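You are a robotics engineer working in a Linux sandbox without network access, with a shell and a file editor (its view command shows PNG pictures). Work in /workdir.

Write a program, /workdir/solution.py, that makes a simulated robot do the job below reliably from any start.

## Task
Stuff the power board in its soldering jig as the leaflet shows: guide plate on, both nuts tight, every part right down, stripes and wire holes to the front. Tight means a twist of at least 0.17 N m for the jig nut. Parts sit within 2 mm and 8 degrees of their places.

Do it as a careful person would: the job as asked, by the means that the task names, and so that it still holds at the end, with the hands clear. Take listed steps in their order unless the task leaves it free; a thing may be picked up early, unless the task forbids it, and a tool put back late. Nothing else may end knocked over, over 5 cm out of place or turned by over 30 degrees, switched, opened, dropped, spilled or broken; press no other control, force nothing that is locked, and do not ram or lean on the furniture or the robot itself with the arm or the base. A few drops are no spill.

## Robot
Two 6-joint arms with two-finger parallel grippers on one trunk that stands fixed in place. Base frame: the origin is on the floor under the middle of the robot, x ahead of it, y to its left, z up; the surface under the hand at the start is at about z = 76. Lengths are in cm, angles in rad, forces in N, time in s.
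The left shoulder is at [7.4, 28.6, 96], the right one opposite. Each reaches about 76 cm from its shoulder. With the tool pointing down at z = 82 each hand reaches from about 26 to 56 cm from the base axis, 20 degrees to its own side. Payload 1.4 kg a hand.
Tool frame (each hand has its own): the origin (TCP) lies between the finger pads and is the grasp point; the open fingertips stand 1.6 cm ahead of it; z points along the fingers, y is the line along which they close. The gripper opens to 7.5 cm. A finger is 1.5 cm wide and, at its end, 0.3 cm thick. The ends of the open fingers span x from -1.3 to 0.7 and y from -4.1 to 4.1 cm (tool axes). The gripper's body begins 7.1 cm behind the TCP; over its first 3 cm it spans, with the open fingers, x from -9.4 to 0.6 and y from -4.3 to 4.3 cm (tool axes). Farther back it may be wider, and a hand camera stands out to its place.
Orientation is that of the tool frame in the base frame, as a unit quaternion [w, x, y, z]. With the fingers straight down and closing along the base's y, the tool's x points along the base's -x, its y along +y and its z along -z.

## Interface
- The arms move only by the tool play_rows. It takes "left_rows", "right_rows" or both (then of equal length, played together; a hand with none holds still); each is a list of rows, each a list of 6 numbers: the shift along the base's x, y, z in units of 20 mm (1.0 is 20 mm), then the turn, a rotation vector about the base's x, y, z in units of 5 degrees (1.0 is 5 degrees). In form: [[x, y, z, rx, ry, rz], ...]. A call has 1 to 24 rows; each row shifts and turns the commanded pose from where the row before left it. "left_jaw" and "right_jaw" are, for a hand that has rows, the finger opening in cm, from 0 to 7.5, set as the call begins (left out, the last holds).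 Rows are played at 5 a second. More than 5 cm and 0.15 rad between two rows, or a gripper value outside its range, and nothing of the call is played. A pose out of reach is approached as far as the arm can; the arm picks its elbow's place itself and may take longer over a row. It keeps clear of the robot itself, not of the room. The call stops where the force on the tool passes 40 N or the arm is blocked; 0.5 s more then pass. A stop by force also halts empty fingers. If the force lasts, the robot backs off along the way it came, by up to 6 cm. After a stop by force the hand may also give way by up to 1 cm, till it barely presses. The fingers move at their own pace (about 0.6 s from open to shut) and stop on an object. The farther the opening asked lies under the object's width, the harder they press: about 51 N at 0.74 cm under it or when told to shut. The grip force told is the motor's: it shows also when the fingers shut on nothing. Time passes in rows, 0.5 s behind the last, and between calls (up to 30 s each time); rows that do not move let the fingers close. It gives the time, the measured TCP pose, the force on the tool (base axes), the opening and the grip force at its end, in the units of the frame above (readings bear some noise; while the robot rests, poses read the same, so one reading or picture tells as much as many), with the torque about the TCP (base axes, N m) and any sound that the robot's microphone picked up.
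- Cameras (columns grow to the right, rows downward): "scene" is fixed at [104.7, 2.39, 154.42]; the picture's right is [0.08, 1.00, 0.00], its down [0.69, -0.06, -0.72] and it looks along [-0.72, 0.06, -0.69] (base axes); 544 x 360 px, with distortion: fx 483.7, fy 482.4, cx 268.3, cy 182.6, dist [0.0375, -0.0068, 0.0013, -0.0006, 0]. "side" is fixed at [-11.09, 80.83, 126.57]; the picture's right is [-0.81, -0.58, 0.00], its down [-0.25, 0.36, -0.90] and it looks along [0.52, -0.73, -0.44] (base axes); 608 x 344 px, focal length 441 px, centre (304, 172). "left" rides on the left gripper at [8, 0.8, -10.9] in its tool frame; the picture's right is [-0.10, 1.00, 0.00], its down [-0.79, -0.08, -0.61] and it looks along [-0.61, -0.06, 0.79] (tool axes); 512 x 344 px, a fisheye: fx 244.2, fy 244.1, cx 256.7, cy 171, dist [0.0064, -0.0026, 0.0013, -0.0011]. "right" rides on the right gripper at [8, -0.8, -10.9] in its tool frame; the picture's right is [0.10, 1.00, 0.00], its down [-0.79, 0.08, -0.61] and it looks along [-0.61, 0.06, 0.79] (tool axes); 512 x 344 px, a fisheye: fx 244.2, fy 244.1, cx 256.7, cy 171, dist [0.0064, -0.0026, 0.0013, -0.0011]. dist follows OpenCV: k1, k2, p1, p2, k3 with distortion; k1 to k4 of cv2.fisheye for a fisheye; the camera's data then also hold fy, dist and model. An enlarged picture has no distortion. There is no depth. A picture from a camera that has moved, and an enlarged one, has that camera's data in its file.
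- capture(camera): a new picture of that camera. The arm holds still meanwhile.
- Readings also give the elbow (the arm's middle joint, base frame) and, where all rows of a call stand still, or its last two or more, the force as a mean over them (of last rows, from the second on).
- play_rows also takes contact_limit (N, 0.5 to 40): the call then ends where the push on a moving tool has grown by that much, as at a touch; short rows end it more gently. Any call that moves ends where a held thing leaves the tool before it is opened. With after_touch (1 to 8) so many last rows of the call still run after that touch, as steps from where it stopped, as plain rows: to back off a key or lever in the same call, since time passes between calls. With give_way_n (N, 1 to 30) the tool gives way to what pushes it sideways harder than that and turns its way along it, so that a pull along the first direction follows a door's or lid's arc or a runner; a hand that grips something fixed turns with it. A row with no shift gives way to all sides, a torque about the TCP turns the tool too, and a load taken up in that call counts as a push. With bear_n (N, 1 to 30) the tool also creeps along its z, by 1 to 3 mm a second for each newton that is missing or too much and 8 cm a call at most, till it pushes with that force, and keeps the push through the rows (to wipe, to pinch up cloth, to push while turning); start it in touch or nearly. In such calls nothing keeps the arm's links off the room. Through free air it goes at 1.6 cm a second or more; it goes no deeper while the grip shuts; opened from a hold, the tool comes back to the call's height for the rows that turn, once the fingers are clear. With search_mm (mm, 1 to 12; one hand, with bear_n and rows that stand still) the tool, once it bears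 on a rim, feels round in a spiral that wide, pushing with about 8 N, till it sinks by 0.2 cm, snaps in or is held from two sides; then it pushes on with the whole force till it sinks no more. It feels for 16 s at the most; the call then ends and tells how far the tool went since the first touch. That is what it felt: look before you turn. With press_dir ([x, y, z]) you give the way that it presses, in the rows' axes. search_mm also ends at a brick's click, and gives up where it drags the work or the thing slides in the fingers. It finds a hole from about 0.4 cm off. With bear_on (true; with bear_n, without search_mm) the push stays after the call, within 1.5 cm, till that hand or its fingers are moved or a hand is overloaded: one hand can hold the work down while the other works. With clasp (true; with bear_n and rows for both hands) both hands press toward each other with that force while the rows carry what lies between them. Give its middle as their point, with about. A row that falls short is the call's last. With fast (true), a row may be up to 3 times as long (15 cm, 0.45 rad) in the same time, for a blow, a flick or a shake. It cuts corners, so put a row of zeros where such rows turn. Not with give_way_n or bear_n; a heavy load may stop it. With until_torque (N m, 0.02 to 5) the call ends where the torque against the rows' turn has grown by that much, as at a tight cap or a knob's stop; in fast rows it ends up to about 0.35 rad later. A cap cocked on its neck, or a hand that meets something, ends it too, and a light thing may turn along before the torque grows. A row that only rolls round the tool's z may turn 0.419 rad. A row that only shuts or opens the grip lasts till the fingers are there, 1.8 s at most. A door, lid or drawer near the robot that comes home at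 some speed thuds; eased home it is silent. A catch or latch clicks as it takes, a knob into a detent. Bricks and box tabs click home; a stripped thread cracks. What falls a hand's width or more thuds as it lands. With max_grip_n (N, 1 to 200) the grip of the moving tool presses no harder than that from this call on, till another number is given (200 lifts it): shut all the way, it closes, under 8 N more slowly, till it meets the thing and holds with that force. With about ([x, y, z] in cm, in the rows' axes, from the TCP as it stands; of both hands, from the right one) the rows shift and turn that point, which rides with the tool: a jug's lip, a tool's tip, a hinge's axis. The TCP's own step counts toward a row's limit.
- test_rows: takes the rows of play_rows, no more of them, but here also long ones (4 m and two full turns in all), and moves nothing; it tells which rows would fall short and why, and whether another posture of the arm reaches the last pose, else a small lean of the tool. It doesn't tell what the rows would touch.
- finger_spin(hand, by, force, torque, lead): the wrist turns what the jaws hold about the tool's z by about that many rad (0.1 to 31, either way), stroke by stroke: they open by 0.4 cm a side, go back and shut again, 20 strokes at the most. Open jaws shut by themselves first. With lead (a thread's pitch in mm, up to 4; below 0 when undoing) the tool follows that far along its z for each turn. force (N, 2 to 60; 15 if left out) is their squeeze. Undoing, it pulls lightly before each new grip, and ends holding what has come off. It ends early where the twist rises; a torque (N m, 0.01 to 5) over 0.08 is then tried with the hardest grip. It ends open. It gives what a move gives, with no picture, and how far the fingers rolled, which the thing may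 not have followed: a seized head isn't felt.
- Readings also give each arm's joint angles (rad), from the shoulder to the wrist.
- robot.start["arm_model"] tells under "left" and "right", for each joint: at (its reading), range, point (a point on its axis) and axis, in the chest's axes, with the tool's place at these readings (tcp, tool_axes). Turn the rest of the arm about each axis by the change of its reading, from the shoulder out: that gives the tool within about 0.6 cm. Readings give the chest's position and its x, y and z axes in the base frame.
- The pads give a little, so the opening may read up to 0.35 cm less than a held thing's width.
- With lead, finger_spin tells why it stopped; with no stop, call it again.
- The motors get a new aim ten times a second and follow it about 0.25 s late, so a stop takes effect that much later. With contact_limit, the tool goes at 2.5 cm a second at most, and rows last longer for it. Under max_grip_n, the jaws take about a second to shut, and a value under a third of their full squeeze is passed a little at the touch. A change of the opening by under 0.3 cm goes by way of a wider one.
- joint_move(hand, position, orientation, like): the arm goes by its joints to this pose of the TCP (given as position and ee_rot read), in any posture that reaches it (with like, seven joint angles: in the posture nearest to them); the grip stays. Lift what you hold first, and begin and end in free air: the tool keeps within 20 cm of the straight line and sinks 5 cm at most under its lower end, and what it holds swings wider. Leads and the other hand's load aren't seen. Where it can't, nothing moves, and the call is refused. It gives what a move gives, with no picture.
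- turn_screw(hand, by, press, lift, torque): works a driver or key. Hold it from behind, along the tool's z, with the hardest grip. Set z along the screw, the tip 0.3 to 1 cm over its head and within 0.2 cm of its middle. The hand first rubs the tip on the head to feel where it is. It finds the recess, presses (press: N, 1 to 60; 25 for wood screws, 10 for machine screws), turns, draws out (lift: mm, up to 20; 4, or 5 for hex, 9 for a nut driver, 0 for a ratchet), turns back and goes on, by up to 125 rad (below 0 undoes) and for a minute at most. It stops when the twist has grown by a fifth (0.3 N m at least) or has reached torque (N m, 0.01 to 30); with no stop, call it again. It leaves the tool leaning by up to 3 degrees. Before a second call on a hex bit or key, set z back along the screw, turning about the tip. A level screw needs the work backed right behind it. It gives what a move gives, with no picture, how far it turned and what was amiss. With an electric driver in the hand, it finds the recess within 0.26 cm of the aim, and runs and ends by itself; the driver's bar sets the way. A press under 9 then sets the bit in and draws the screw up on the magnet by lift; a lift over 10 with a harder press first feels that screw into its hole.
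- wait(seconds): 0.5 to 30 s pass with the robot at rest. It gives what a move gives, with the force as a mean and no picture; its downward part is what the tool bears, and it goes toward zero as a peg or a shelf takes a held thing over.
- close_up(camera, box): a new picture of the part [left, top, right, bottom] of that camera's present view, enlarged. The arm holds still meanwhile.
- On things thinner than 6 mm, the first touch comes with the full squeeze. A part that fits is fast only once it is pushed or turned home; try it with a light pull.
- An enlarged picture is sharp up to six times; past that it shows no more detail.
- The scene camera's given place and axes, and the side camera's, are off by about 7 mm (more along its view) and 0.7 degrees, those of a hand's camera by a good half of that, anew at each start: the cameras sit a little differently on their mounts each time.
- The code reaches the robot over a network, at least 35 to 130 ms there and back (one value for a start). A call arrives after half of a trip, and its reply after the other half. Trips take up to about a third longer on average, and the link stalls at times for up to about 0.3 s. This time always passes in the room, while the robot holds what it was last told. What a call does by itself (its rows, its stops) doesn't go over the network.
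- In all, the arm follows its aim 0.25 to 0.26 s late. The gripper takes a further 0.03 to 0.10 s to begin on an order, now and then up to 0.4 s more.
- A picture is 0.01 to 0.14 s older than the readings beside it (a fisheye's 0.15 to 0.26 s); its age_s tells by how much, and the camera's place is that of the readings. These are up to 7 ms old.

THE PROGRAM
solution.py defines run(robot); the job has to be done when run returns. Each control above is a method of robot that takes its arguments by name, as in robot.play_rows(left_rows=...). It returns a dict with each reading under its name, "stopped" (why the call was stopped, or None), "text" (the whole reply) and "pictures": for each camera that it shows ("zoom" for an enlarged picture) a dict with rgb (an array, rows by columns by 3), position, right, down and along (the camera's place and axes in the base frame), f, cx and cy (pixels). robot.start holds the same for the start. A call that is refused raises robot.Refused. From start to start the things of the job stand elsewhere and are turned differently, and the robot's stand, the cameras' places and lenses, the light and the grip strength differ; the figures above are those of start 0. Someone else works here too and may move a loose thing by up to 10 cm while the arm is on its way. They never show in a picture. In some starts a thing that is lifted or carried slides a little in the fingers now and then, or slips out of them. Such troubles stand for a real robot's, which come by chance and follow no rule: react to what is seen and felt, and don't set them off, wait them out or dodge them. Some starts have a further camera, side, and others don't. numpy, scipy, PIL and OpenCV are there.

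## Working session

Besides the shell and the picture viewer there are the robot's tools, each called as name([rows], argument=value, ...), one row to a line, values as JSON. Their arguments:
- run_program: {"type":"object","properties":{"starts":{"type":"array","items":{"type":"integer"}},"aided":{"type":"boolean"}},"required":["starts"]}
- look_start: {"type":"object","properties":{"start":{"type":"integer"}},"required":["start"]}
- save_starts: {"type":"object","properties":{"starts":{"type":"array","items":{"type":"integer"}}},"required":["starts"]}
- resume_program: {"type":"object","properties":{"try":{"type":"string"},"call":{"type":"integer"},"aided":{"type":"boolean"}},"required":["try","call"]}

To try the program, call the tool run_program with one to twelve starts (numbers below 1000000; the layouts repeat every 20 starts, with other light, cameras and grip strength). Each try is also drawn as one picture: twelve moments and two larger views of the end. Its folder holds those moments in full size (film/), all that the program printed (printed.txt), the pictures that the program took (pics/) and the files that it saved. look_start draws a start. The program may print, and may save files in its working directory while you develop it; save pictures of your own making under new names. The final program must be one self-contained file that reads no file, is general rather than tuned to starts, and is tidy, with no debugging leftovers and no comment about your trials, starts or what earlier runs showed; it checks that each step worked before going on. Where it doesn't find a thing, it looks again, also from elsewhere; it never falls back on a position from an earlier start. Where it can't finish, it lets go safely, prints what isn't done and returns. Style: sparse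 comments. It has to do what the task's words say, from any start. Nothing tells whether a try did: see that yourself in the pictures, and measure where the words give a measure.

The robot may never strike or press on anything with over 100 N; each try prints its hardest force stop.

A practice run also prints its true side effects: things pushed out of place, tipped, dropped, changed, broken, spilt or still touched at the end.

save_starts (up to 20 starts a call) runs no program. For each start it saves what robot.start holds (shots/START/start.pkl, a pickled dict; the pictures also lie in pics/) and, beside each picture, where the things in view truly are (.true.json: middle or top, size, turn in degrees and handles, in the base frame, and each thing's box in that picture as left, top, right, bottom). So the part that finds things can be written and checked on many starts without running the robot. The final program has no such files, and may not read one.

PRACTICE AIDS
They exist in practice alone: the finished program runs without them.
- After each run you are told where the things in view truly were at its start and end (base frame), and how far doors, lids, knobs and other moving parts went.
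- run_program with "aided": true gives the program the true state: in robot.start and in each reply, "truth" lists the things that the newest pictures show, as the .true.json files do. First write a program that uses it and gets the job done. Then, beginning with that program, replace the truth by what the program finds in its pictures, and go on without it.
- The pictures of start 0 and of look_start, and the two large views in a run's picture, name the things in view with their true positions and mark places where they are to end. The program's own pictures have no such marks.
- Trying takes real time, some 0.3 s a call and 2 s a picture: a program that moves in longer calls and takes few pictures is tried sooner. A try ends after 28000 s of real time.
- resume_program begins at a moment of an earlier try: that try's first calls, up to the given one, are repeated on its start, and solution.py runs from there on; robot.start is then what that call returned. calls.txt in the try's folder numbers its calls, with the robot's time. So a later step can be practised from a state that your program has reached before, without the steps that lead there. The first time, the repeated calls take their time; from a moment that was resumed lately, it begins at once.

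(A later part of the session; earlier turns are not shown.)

run_program(starts=[11], aided=true)

```text
start 11: the program ran to its end; ended at 1 s after 8 calls; force stops 0; side effects: none; picture: runs/002_start11/film.png
truly, at the start (base frame, cm): bare power board middle [45.2, 30.5, 79.0], turned 0.0 degrees; guide plate middle [45.2, 45.5, 78.9], turned 0.0 degrees; transformer middle [52.4, -8.4, 78.8], turned -90.0 degrees; ring choke middle [52.4, -15.2, 78.9], turned -90.0 degrees; large capacitor middle [52.4, -21.6, 79.0], turned -90.0 degrees; large capacitor middle [52.4, -27.6, 79.0], turned -90.0 degrees; small capacitor middle [47.2, -21.6, 78.5], turned -90.0 degrees; small capacitor middle [47.2, -27.6, 78.5], turned -90.0 degrees; film capacitor middle [47.0, -8.4, 78.3], turned -90.0 degrees; film capacitor middle [47.0, -14.8, 78.3], turned -90.0 degrees; relay middle [42.2, -8.4, 78.3], turned -90.0 degrees; relay middle [42.2, -14.8, 78.3], turned -90.0 degrees; relay middle [42.2, -21.6, 78.3], turned -90.0 degrees; relay middle [42.2, -27.6, 78.3], turned -90.0 degrees; three-way terminal middle [37.6, -14.8, 78.3], turned -90.0 degrees; three-way terminal middle [37.6, -21.6, 78.3], turned -90.0 degrees
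truly, at the end (base frame, cm): bare power board middle [45.2, 30.5, 79.0], turned 0.0 degrees; guide plate middle [45.2, 45.5, 78.9], turned 0.0 degrees; transformer middle [52.4, -8.4, 78.8], turned -90.0 degrees; ring choke middle [52.4, -15.2, 78.9], turned -90.0 degrees; large capacitor middle [52.4, -21.6, 79.0], turned -90.0 degrees; large capacitor middle [52.4, -27.6, 79.0], turned -90.0 degrees; small capacitor middle [47.2, -21.6, 78.5], turned -90.0 degrees; small capacitor middle [47.2, -27.6, 78.5], turned -90.0 degrees; film capacitor middle [47.0, -8.4, 78.3], turned -90.0 degrees; film capacitor middle [47.0, -14.8, 78.3], turned -90.0 degrees; relay middle [42.2, -8.4, 78.3], turned -90.0 degrees; relay middle [42.2, -14.8, 78.3], turned -90.0 degrees; relay middle [42.2, -21.6, 78.3], turned -90.0 degrees; relay middle [42.2, -27.6, 78.3], turned -90.0 degrees; three-way terminal middle [37.6, -14.8, 78.3], turned -90.0 degrees; three-way terminal middle [37.6, -21.6, 78.3], turned -90.0 degrees
leaf {'position': array([  2.9 , -42.74, 173.64]), 'right': array([ 0.7891, -0.6142,  0.    ]), 'down': array([-0.5454, -0.7007, -0.46  ]), 'along': array([ 0.2826,  0.363 , -0.8879]), 'f': 740.6, 'cx': 70.1, 'cy': 363.5, 'age_s': 0.033, 'rgb': (358, 544, 3)}
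2.00 times; it has an f, cx and cy of its own
leaf1 {'position': array([  2.9 , -42.74, 173.64]), 'right': array([ 0.7891, -0.6142,  0.    ]), 'down': array([-0.5454, -0.7007, -0.46  ]), 'along': array([ 0.2826,  0.363 , -0.8879]), 'f': 2053.1, 'cx': -205.7, 'cy': 1008.1, 'age_s': 0.036, 'rgb': (358, 544, 3)}
5.54 times; it has an f, cx and cy of its own
leaf2 {'position': array([  2.9 , -42.74, 173.64]), 'right': array([ 0.7891, -0.6142,  0.    ]), 'down': array([-0.5454, -0.7007, -0.46  ]), 'along': array([ 0.2826,  0.363 , -0.8879]), 'f': 2045.4, 'cx': -531.4, 'cy': 839.5, 'age_s': 0.049, 'rgb': (358, 544, 3)}
5.52 times; it has an f, cx and cy of its own
leaf3 {'position': array([  2.9 , -42.74, 173.64]), 'right': array([ 0.7891, -0.6142,  0.    ]), 'down': array([-0.5454, -0.7007, -0.46  ]), 'along': array([ 0.2826,  0.363 , -0.8879]), 'f': 2042.8, 'cx': -67.4, 'cy': 731.1, 'age_s': 0.052, 'rgb': (358, 544, 3)}
5.52 times; it has an f, cx and cy of its own
leaf4 {'position': array([  2.9 , -42.74, 173.64]), 'right': array([ 0.7891, -0.6142,  0.    ]), 'down': array([-0.5454, -0.7007, -0.46  ]), 'along': array([ 0.2826,  0.363 , -0.8879]), 'f': 2040.2, 'cx': -422.2, 'cy': 564.9, 'age_s': 0.022, 'rgb': (358, 544, 3)}
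5.51 times; it has an f, cx and cy of its own
leaf5 {'position': array([  2.9 , -42.74, 173.64]), 'right': array([ 0.7891, -0.6142,  0.    ]), 'down': array([-0.5454, -0.7007, -0.46  ]), 'along': array([ 0.2826,  0.363 , -0.8879]), 'f': 2037.7, 'cx': -258.3, 'cy': 400.1, 'age_s': 0.025, 'rgb': (358, 544, 3)}
5.50 times; it has an f, cx and cy of its own
jig {'position': array([  2.9 , -42.74, 173.64]), 'right': array([ 0.7891, -0.6142,  0.    ]), 'down': array([-0.5454, -0.7007, -0.46  ]), 'along': array([ 0.2826,  0.363 , -0.8879]), 'f': 1558.6, 'cx': 222.7, 'cy': 390.3, 'age_s': 0.041, 'rgb': (358, 544, 3)}
4.21 times; it has an f, cx and cy of its own
foam {'position': array([  2.9 , -42.74, 173.64]), 'right': array([ 0.7891, -0.6142,  0.    ]), 'down': array([-0.5454, -0.7007, -0.46  ]), 'along': array([ 0.2826,  0.363 , -0.8879]), 'f': 1152.6, 'cx': 49.7, 'cy': 132.9, 'age_s': 0.044, 'rgb': (358, 544, 3)}
3.11 times; it has an f, cx and cy of its own
```

```bash
cd /workdir; ls -R runs/002_start11; cat runs/002_start11/calls.txt; cd runs/002_start11; python3 -c "
import cv2,numpy as np
a=[cv2.imread(n+'.png') for n in ['leaf','leaf1','leaf2','leaf3','leaf4','leaf5','jig','foam']]
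cv2.imwrite('/workdir/v/a.png',np.vstack([np.hstack(a[0:3]),np.hstack(a[3:6]),np.hstack(a[6:8]+[a[0]*0])]))
"
```

```text
runs/002_start11:
calls.txt
film
film.png
foam.png
jig.png
leaf.png
leaf1.png
leaf2.png
leaf3.png
leaf4.png
leaf5.png
pics
printed.txt
solution.py

runs/002_start11/film:
00_0s.png
01_0s.png
02_0s.png
03_0s.png
04_0s.png
05_0s.png
06_1s.png
07_1s.png
08_1s.png
09_1s.png
10_1s.png
11_1s.png

runs/002_start11/pics:
000_left.json
000_left.png
000_right.json
000_right.png
000_scene.json
000_scene.png
000_side.json
000_side.png
001_zoom.json
001_zoom.png
002_zoom.json
002_zoom.png
003_zoom.json
003_zoom.png
004_zoom.json
004_zoom.png
005_zoom.json
005_zoom.png
006_zoom.json
006_zoom.png
007_zoom.json
007_zoom.png
008_zoom.json
008_zoom.png
1 0.1 s close_up
2 0.1 s close_up
3 0.2 s close_up
4 0.3 s close_up
5 0.4 s close_up
6 0.4 s close_up
7 0.5 s close_up
8 0.6 s close_up
```

View /workdir/v/a.png

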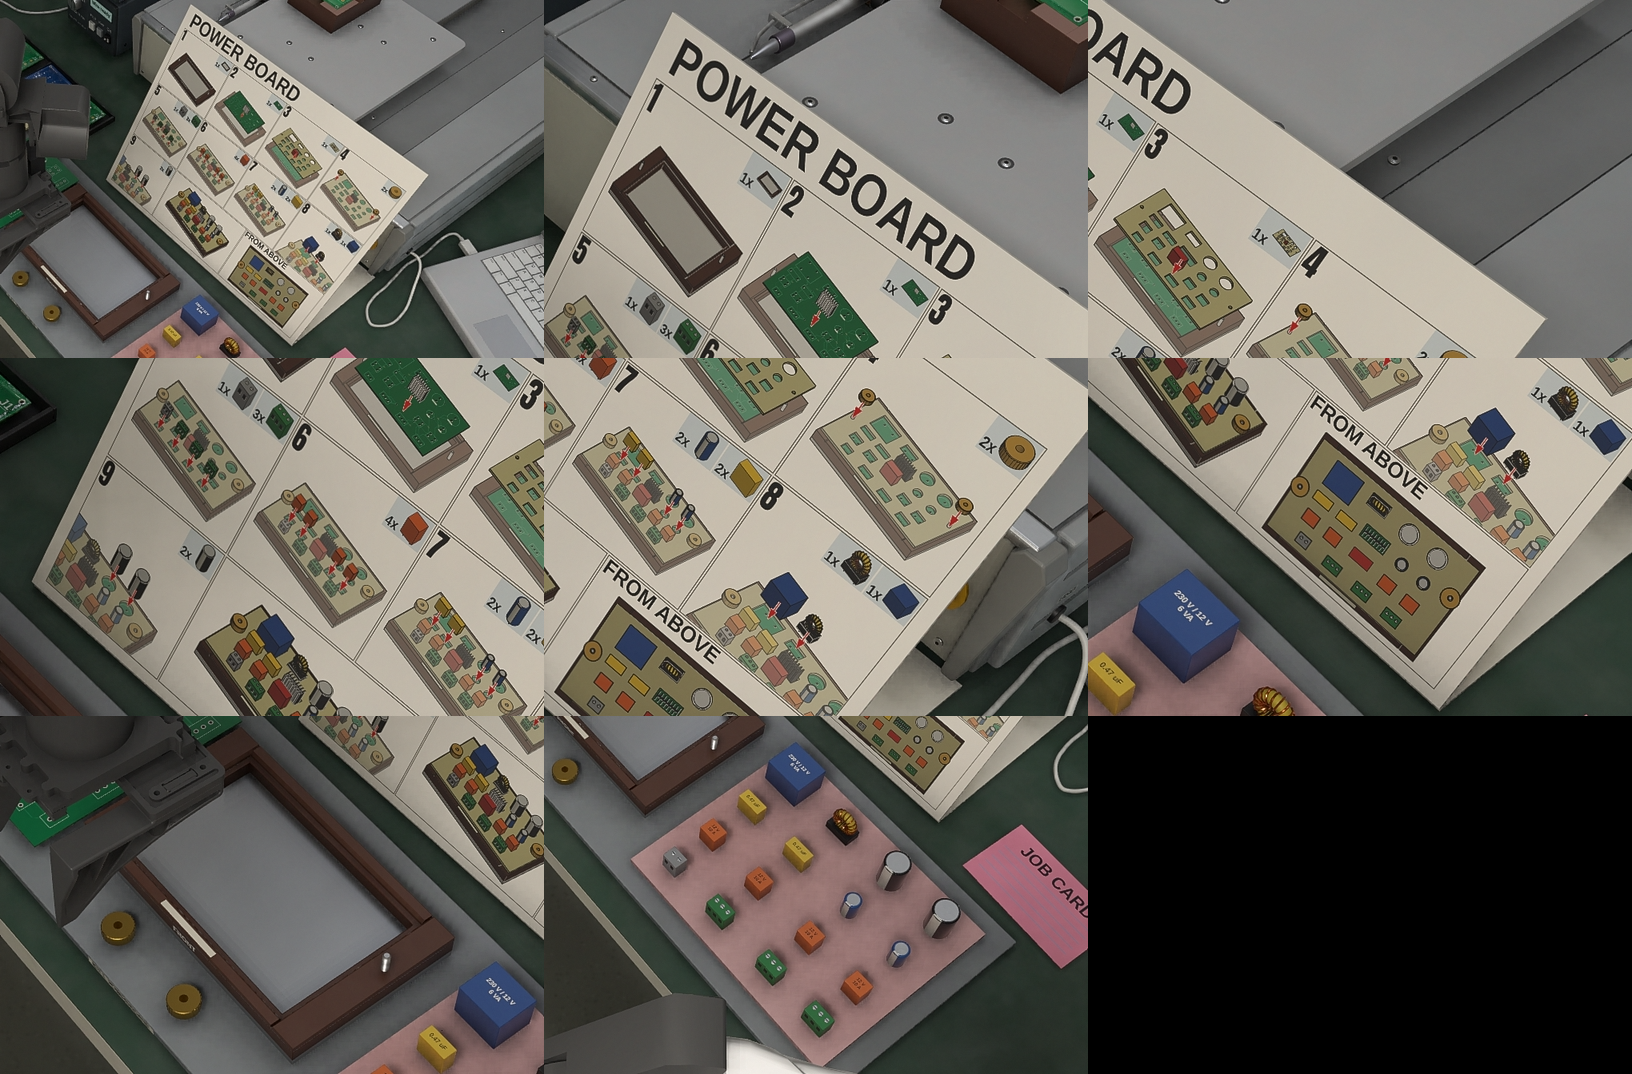

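```bash
cd /workdir; cat > solution.py <<'EOF'
import numpy as np, cv2, pickle
from scipy.spatial.transform import Rotation as Rot
DOWN = np.diag([-1.,1,-1])
def Rz(a): return Rot.from_euler('z',a,degrees=True).as_matrix()
def Ry(a): return Rot.from_euler('y',a,degrees=True).as_matrix()
def run(robot):
    st = {'r':robot.start}
    log=[]
    def pose(h):
        r=st['r']; q=r[h+'_ee_rot']
        return np.array(r[h+'_position']), Rot.from_quat([q[1],q[2],q[3],q[0]]).as_matrix()
    def goto(h,p,R,jaw=None):
        p0,R0=pose(h)
        d=np.array(p)-p0; w=Rot.from_matrix(R@R0.T).as_rotvec()
        n=int(max(np.ceil(np.linalg.norm(d)/2.5),np.ceil(np.linalg.norm(w)/0.12),2))
        row=list(d/n/2)+list(np.degrees(w)/n/5)
        while n>0:
            k=min(n,24); n-=k
            kw={h+'_rows':[row]*k}
            if jaw is not None: kw[h+'_jaw']=jaw
            st['r']=robot.play_rows(**kw)
        p1,R1=pose(h)
        print(h,'goto',p,'got',p1,np.degrees(Rot.from_matrix(R1@R.T).as_rotvec()).round(2),st['r']['stopped'],st['r'][h+'_ft_force'],st['r']['clock'],list(st['r']['pictures']) if 'pictures' in st['r'] else None)
    def snap(h,name,boxes=()):
        r=robot.capture(camera=h)
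        log.append((name,st['r'],r))
        cv2.imwrite(name+'.png', r['pictures'][h]['rgb'][:,:,::-1])
        for i,b in enumerate(boxes):
            r=robot.close_up(camera=h,box=b)
            log.append((name+str(i),st['r'],r))
            cv2.imwrite(name+'_%d.png'%i, r['pictures']['zoom']['rgb'][:,:,::-1])
    goto('left',[42,10,92],DOWN)
    print(st['r']['text'])
    print(robot.capture(camera='left')['text'])
    goto('left',[42,10,92],DOWN)
    goto('left',[42,10,92],DOWN)
    goto('left',[39,10,86],DOWN)
    snap('left','jig',[[128,86,384,258]])
    goto('left',[40,30.5,88],DOWN)
    snap('left','board',[[128,86,384,258]])
    goto('left',[40,45.5,88],DOWN)
    snap('left','plate',[[128,86,384,258]])
    goto('left',[40,45.5,88],DOWN,jaw=0)
    snap('left','shut',[[192,128,320,214]])
    goto('left',[40,38,92],Ry(37)@DOWN,jaw=7.5)
    snap('left','top',[[128,86,384,258]])
    goto('left',[42,10,96],Ry(-25)@DOWN,jaw=7.5)
    snap('left','leaf',[[128,86,384,258]])
    goto('left',[30,25,98],DOWN,jaw=7.5)
    goto('right',[40,-18,88],DOWN)
    snap('right','foam',[[128,86,384,258]])
    goto('right',[37,-14.8,82],DOWN)
    snap('right','term',[[128,86,384,258]])
    goto('right',[37,-14.8,92],DOWN)
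    pickle.dump(log,open('log.pkl','wb'))
EOF
```

```text
(no output)
```

run_program(starts=[0], aided=true)

```text
start 0: the program ran to its end; ended at 25 s after 30 calls; force stops 0; side effects: none; picture: runs/003_start0/film.png
truly, at the start (base frame, cm): bare power board middle [45.2, 30.5, 79.0], turned 0.0 degrees; guide plate middle [45.2, 45.5, 78.9], turned 0.0 degrees; transformer middle [52.4, -8.4, 78.8], turned -90.0 degrees; ring choke middle [52.4, -15.2, 78.9], turned -90.0 degrees; large capacitor middle [52.4, -21.6, 79.0], turned -90.0 degrees; large capacitor middle [52.4, -27.6, 79.0], turned -90.0 degrees; small capacitor middle [47.2, -21.6, 78.5], turned -90.0 degrees; small capacitor middle [47.2, -27.6, 78.5], turned -90.0 degrees; film capacitor middle [47.0, -8.4, 78.3], turned -90.0 degrees; film capacitor middle [47.0, -14.8, 78.3], turned -90.0 degrees; relay middle [42.2, -8.4, 78.3], turned -90.0 degrees; relay middle [42.2, -14.8, 78.3], turned -90.0 degrees; relay middle [42.2, -21.6, 78.3], turned -90.0 degrees; relay middle [42.2, -27.6, 78.3], turned -90.0 degrees; three-way terminal middle [37.6, -14.8, 78.3], turned -90.0 degrees; three-way terminal middle [37.6, -21.6, 78.3], turned -90.0 degrees
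truly, at the end (base frame, cm): bare power board middle [45.2, 30.5, 79.0], turned 0.0 degrees; guide plate middle [45.2, 45.5, 78.9], turned 0.0 degrees; transformer middle [52.4, -8.4, 78.8], turned -90.0 degrees; ring choke middle [52.4, -15.2, 78.9], turned -90.0 degrees; large capacitor middle [52.4, -21.6, 79.0], turned -90.0 degrees; large capacitor middle [52.4, -27.6, 79.0], turned -90.0 degrees; small capacitor middle [47.2, -21.6, 78.5], turned -90.0 degrees; small capacitor middle [47.2, -27.6, 78.5], turned -90.0 degrees; film capacitor middle [47.0, -8.4, 78.3], turned -90.0 degrees; film capacitor middle [47.0, -14.8, 78.3], turned -90.0 degrees; relay middle [42.2, -8.4, 78.3], turned -90.0 degrees; relay middle [42.2, -14.8, 78.3], turned -90.0 degrees; relay middle [42.2, -21.6, 78.3], turned -90.0 degrees; relay middle [42.2, -27.6, 78.3], turned -90.0 degrees; three-way terminal middle [37.6, -14.8, 78.3], turned -90.0 degrees; three-way terminal middle [37.6, -21.6, 78.3], turned -90.0 degrees
left goto [42, 10, 92] got [41.62 10.22 92.21] [ 0.46 -0.46  1.15] None [-9.1, 4.6, -1.9] 2.0 []
clock: 2.0
left_position: [41.62, 10.22, 92.21]
left_ee_rot: [0.004, -0.01, 1.0, 0.004]
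left_ft_force: [-9.1, 4.6, -1.9]
left_wrist_torque: [0.04, 0.01, 0.1]
left_grip_width: 7.5
left_finger_force: 0.0
left_joint angles: [0.463, 0.714, 0.0, 1.084, 1.34, 1.583, 0.483]
left_elbow: [23.2, 21.11, 115.86]
right_position: [32.09, -23.11, 98.73]
right_ee_rot: [0.001, -0.003, 1.0, 0.004]
right_ft_force: [0.1, -0.1, 0.5]
right_wrist_torque: [-0.04, 0.0, 0.04]
right_grip_width: 7.47
right_finger_force: 0.1
right_joint angles: [0.22, 0.152, 0.0, 1.634, 1.354, 1.564, 0.213]
right_elbow: [11.71, -28.88, 122.07]
left joints allow a turn about the tool's z of: [2.618, -1.571]
chest position: [0.0, -0.01, 96.0]
chest axes: [[1.0, 0.0, 0.0], [0.0, 1.0, 0.0], [0.0, 0.0, 1.0]]
taken
left goto [42, 10, 92] got [42.28  9.86 92.12] [-0.11 -0.57 -0.11] None [-11.5, 4.1, -2.8] 3.2 []
left goto [42, 10, 92] got [42.3   9.81 92.21] [-0.46 -0.57 -0.46] None [-7.0, 3.2, -1.2] 4.2 []
left goto [39, 10, 86] got [38.19 10.93 84.49] [ 2.06  4.24 -1.26] None [8.9, -3.9, -1.2] 5.4 []
left goto [40, 30.5, 88] got [40.92 29.7  88.29] [-1.03 -1.83  2.06] None [9.6, -0.5, 0.1] 7.9 []
left goto [40, 45.5, 88] got [39.69 45.17 88.57] [-0.46 -1.6   0.  ] None [-6.9, -3.0, -1.6] 10.2 []
left goto [40, 45.5, 88] got [40.06 45.46 88.22] [-0.92 -0.11 -0.57] None [-7.7, -2.9, -1.2] 12.0 []
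left goto [40, 38, 92] got [40.25 42.61 89.67] [ -1.28 -22.18  -1.27] None [-11.1, -3.3, -2.6] 13.5 []
left goto [42, 10, 96] got [40.97 10.13 95.34] [ 0.45  4.96 -0.96] None [-2.2, 1.9, -2.1] 17.2 []
left goto [30, 25, 98] got [31.38 24.61 98.7 ] [ 1.15 -3.9   2.98] None [4.8, -1.6, 1.9] 19.7 []
right goto [40, -18, 88] got [ 39.18 -18.74  88.27] [0.11 1.26 0.57] None [-7.9, -2.5, -2.5] 21.5 []
right goto [37, -14.8, 82] got [ 37.99 -14.22  82.64] [ 0.57 -1.15  0.57] None [0.1, -1.9, 3.1] 23.2 []
right goto [37, -14.8, 92] got [ 36.89 -14.72  89.63] [-0.34  0.69 -0.57] None [1.0, -0.9, -3.9] 24.9 []
```

```bash
cd /workdir/runs/003_start0; cat calls.txt | head -40; python3 -c "
import cv2,numpy as np
a=[cv2.imread(n+'.png') for n in ['jig','jig_0','board','board_0','plate','plate_0','shut','shut_0','top','top_0','leaf','leaf_0']]
print([x.shape for x in a])
a=[cv2.resize(x,(512,344)) for x in a]
cv2.imwrite('/workdir/v/a.png',np.vstack([np.hstack(a[i*3:i*3+3]) for i in range(4)]))
a=[cv2.imread(n+'.png') for n in ['foam','foam_0','term','term_0']]
a=[cv2.resize(x,(768,516)) for x in a]
cv2.imwrite('/workdir/v/b.png',np.vstack([np.hstack(a[i*2:i*2+2]) for i in range(2)]))
"
```

```text
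1 2.0 s play_rows
2 2.1 s capture
3 3.2 s play_rows
4 4.2 s play_rows
5 5.4 s play_rows
6 5.5 s capture
7 5.7 s close_up
8 7.9 s play_rows
9 8.0 s capture
10 8.1 s close_up
11 10.2 s play_rows
12 10.3 s capture
13 10.4 s close_up
14 12.0 s play_rows
15 12.1 s capture
16 12.2 s close_up
17 13.5 s play_rows
18 13.6 s capture
19 13.8 s close_up
20 17.2 s play_rows
21 17.3 s capture
22 17.4 s close_up
23 19.7 s play_rows
24 21.5 s play_rows
25 21.6 s capture
26 21.8 s close_up
27 23.2 s play_rows
28 23.3 s capture
29 23.5 s close_up
30 24.9 s play_rows
[(344, 512, 3), (512, 512, 3), (344, 512, 3), (512, 512, 3), (344, 512, 3), (512, 512, 3), (344, 512, 3), (512, 512, 3), (344, 512, 3), (512, 512, 3), (344, 512, 3), (512, 512, 3)]
```

View /workdir/v/a.png

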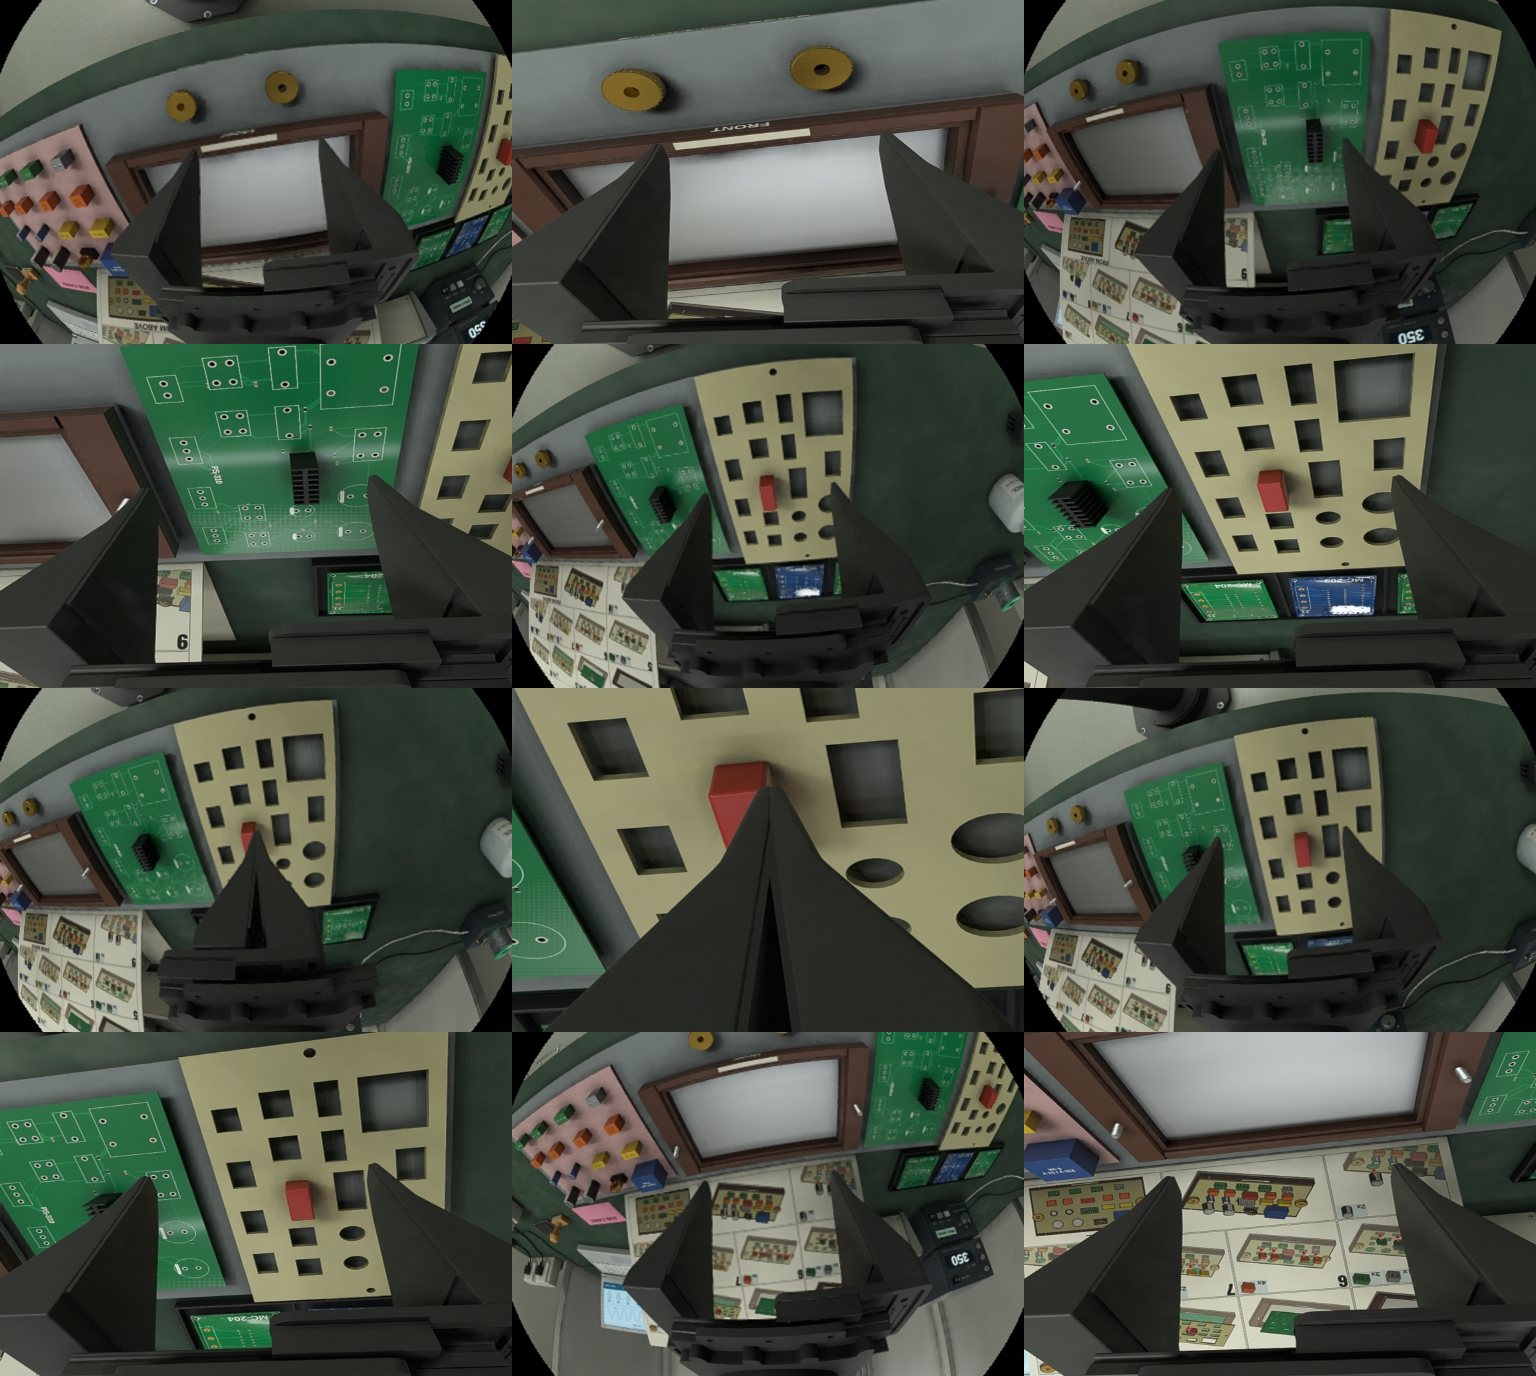

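View /workdir/v/b.png

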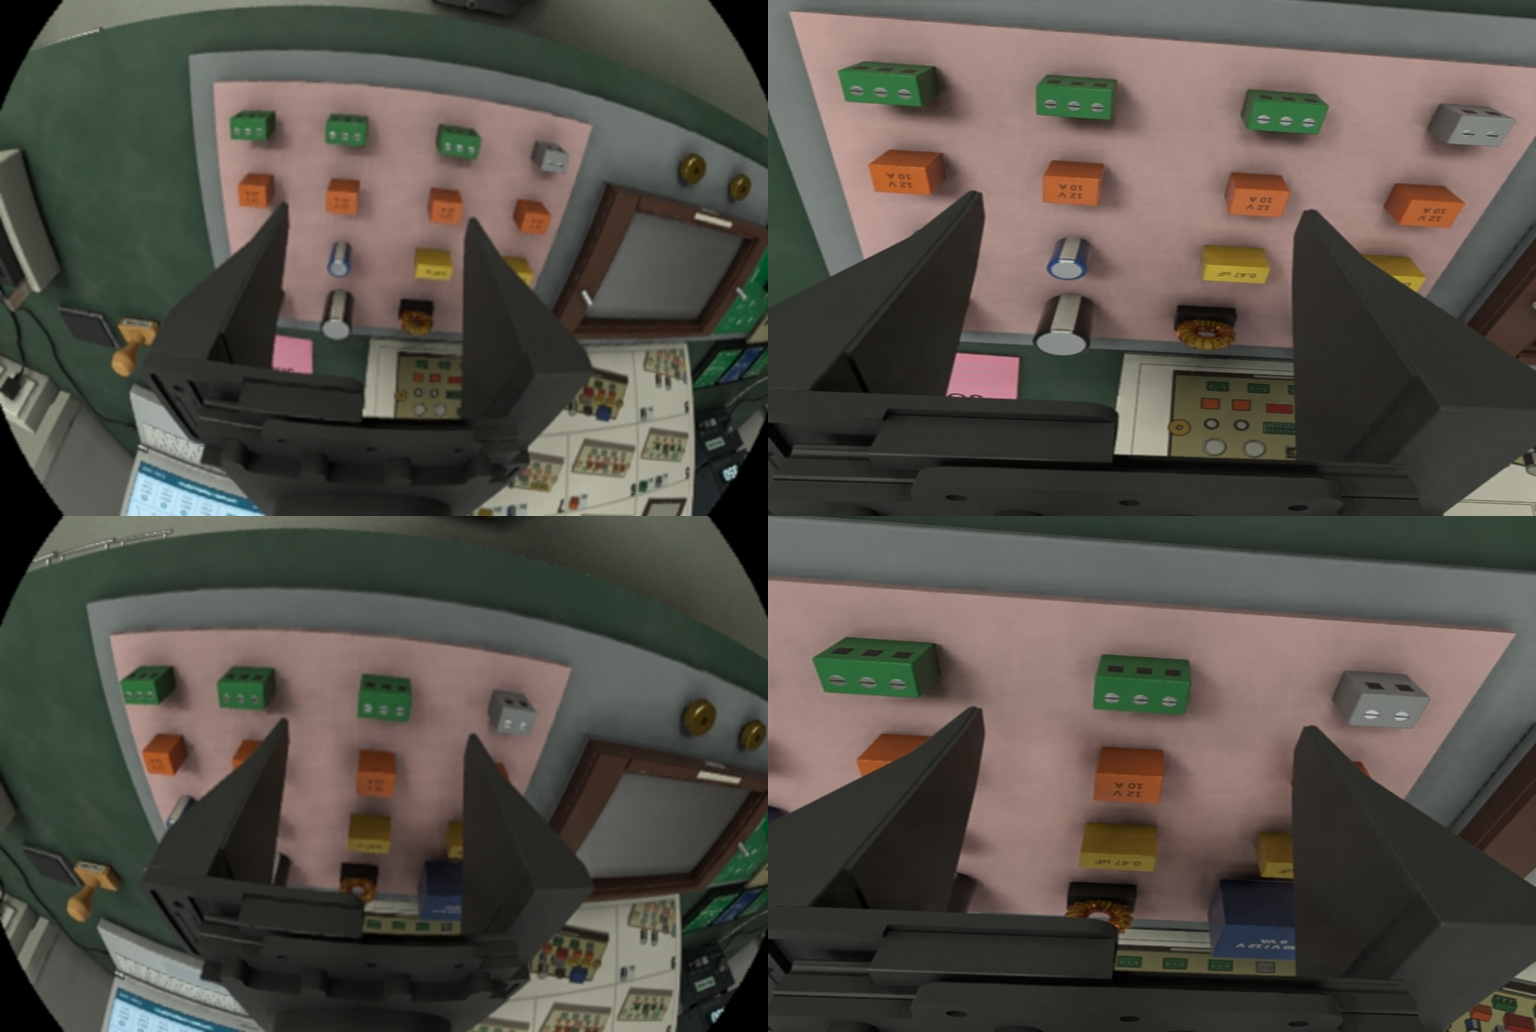

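```bash
cd /workdir; cat > solution.py <<'EOF'
import numpy as np, cv2, pickle
from scipy.spatial.transform import Rotation as Rot
DOWN = np.diag([-1.,1,-1])
def run(robot):
    st = {'r':robot.start}
    log=[]
    def pose(h):
        r=st['r']; q=r[h+'_ee_rot']
        return np.array(r[h+'_position']), Rot.from_quat([q[1],q[2],q[3],q[0]]).as_matrix()
    cmd={h:pose(h) for h in ('left','right')}
    def goto(h,p,R,tag='',pad=0):
        p0,R0=cmd[h]
        d=np.array(p)-p0; w=Rot.from_matrix(R@R0.T).as_rotvec()
        n=int(max(np.ceil(np.linalg.norm(d)/2.5),np.ceil(np.linalg.norm(w)/0.12),1))
        row=list(d/n/2)+list(np.degrees(w)/n/5)
        st['r']=robot.play_rows(**{h+'_rows':[row]*n+[[0]*6]*pad})
        cmd[h]=(np.array(p,float),R)
        log.append((tag,h,cmd[h],{k:v for k,v in st['r'].items() if k!='pictures'}))
    h='right'
    P=np.array([43,0,86.])
    goto('left',[30,25,98],DOWN)
    goto(h,P,DOWN,'go')
    for i in range(3): goto(h,P,DOWN,'hold')
    for ax in range(3):
        e=np.eye(3)[ax]
        for s in list(np.arange(0.2,1.7,0.2))+list(np.arange(1.4,-1.7,-0.2))+list(np.arange(-1.4,0.1,0.2)):
            goto(h,P+e*s,DOWN,'t%d'%ax)
    for ax in range(3):
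        e=np.eye(3)[ax]
        for s in list(np.arange(0.5,3.1,0.5))+list(np.arange(2.5,-3.1,-0.5))+list(np.arange(-2.5,0.1,0.5)):
            goto(h,P,Rot.from_rotvec(e*np.radians(s)).as_matrix()@DOWN,'r%d'%ax)
    rng=np.random.default_rng(0)
    for i in range(25):
        p=P+rng.uniform(-1,1,3)*[6,6,2]+[0,-4,3]
        R=Rot.from_rotvec(rng.uniform(-1,1,3)*0.08).as_matrix()@DOWN
        goto(h,p,R,'rand')
        goto(h,p,R,'randhold',2)
    pickle.dump((robot.start['arm_model'],log),open('log.pkl','wb'))
EOF
```

```text
(no output)
```

run_program(starts=[0])

```text
start 0: the program ran to its end; ended at 211 s after 223 calls; force stops 0; side effects: none; picture: runs/004_start0/film.png
truly, at the start (base frame, cm): bare power board middle [45.2, 30.5, 79.0], turned 0.0 degrees; guide plate middle [45.2, 45.5, 78.9], turned 0.0 degrees; transformer middle [52.4, -8.4, 78.8], turned -90.0 degrees; ring choke middle [52.4, -15.2, 78.9], turned -90.0 degrees; large capacitor middle [52.4, -21.6, 79.0], turned -90.0 degrees; large capacitor middle [52.4, -27.6, 79.0], turned -90.0 degrees; small capacitor middle [47.2, -21.6, 78.5], turned -90.0 degrees; small capacitor middle [47.2, -27.6, 78.5], turned -90.0 degrees; film capacitor middle [47.0, -8.4, 78.3], turned -90.0 degrees; film capacitor middle [47.0, -14.8, 78.3], turned -90.0 degrees; relay middle [42.2, -8.4, 78.3], turned -90.0 degrees; relay middle [42.2, -14.8, 78.3], turned -90.0 degrees; relay middle [42.2, -21.6, 78.3], turned -90.0 degrees; relay middle [42.2, -27.6, 78.3], turned -90.0 degrees; three-way terminal middle [37.6, -14.8, 78.3], turned -90.0 degrees; three-way terminal middle [37.6, -21.6, 78.3], turned -90.0 degrees
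truly, at the end (base frame, cm): bare power board middle [45.2, 30.5, 79.0], turned 0.0 degrees; guide plate middle [45.2, 45.5, 78.9], turned 0.0 degrees; transformer middle [52.4, -8.4, 78.8], turned -90.0 degrees; ring choke middle [52.4, -15.2, 78.9], turned -90.0 degrees; large capacitor middle [52.4, -21.6, 79.0], turned -90.0 degrees; large capacitor middle [52.4, -27.6, 79.0], turned -90.0 degrees; small capacitor middle [47.2, -21.6, 78.5], turned -90.0 degrees; small capacitor middle [47.2, -27.6, 78.5], turned -90.0 degrees; film capacitor middle [47.0, -8.4, 78.3], turned -90.0 degrees; film capacitor middle [47.0, -14.8, 78.3], turned -90.0 degrees; relay middle [42.2, -8.4, 78.3], turned -90.0 degrees; relay middle [42.2, -14.8, 78.3], turned -90.0 degrees; relay middle [42.2, -21.6, 78.3], turned -90.0 degrees; relay middle [42.2, -27.6, 78.3], turned -90.0 degrees; three-way terminal middle [37.6, -14.8, 78.3], turned -90.0 degrees; three-way terminal middle [37.6, -21.6, 78.3], turned -90.0 degrees
```

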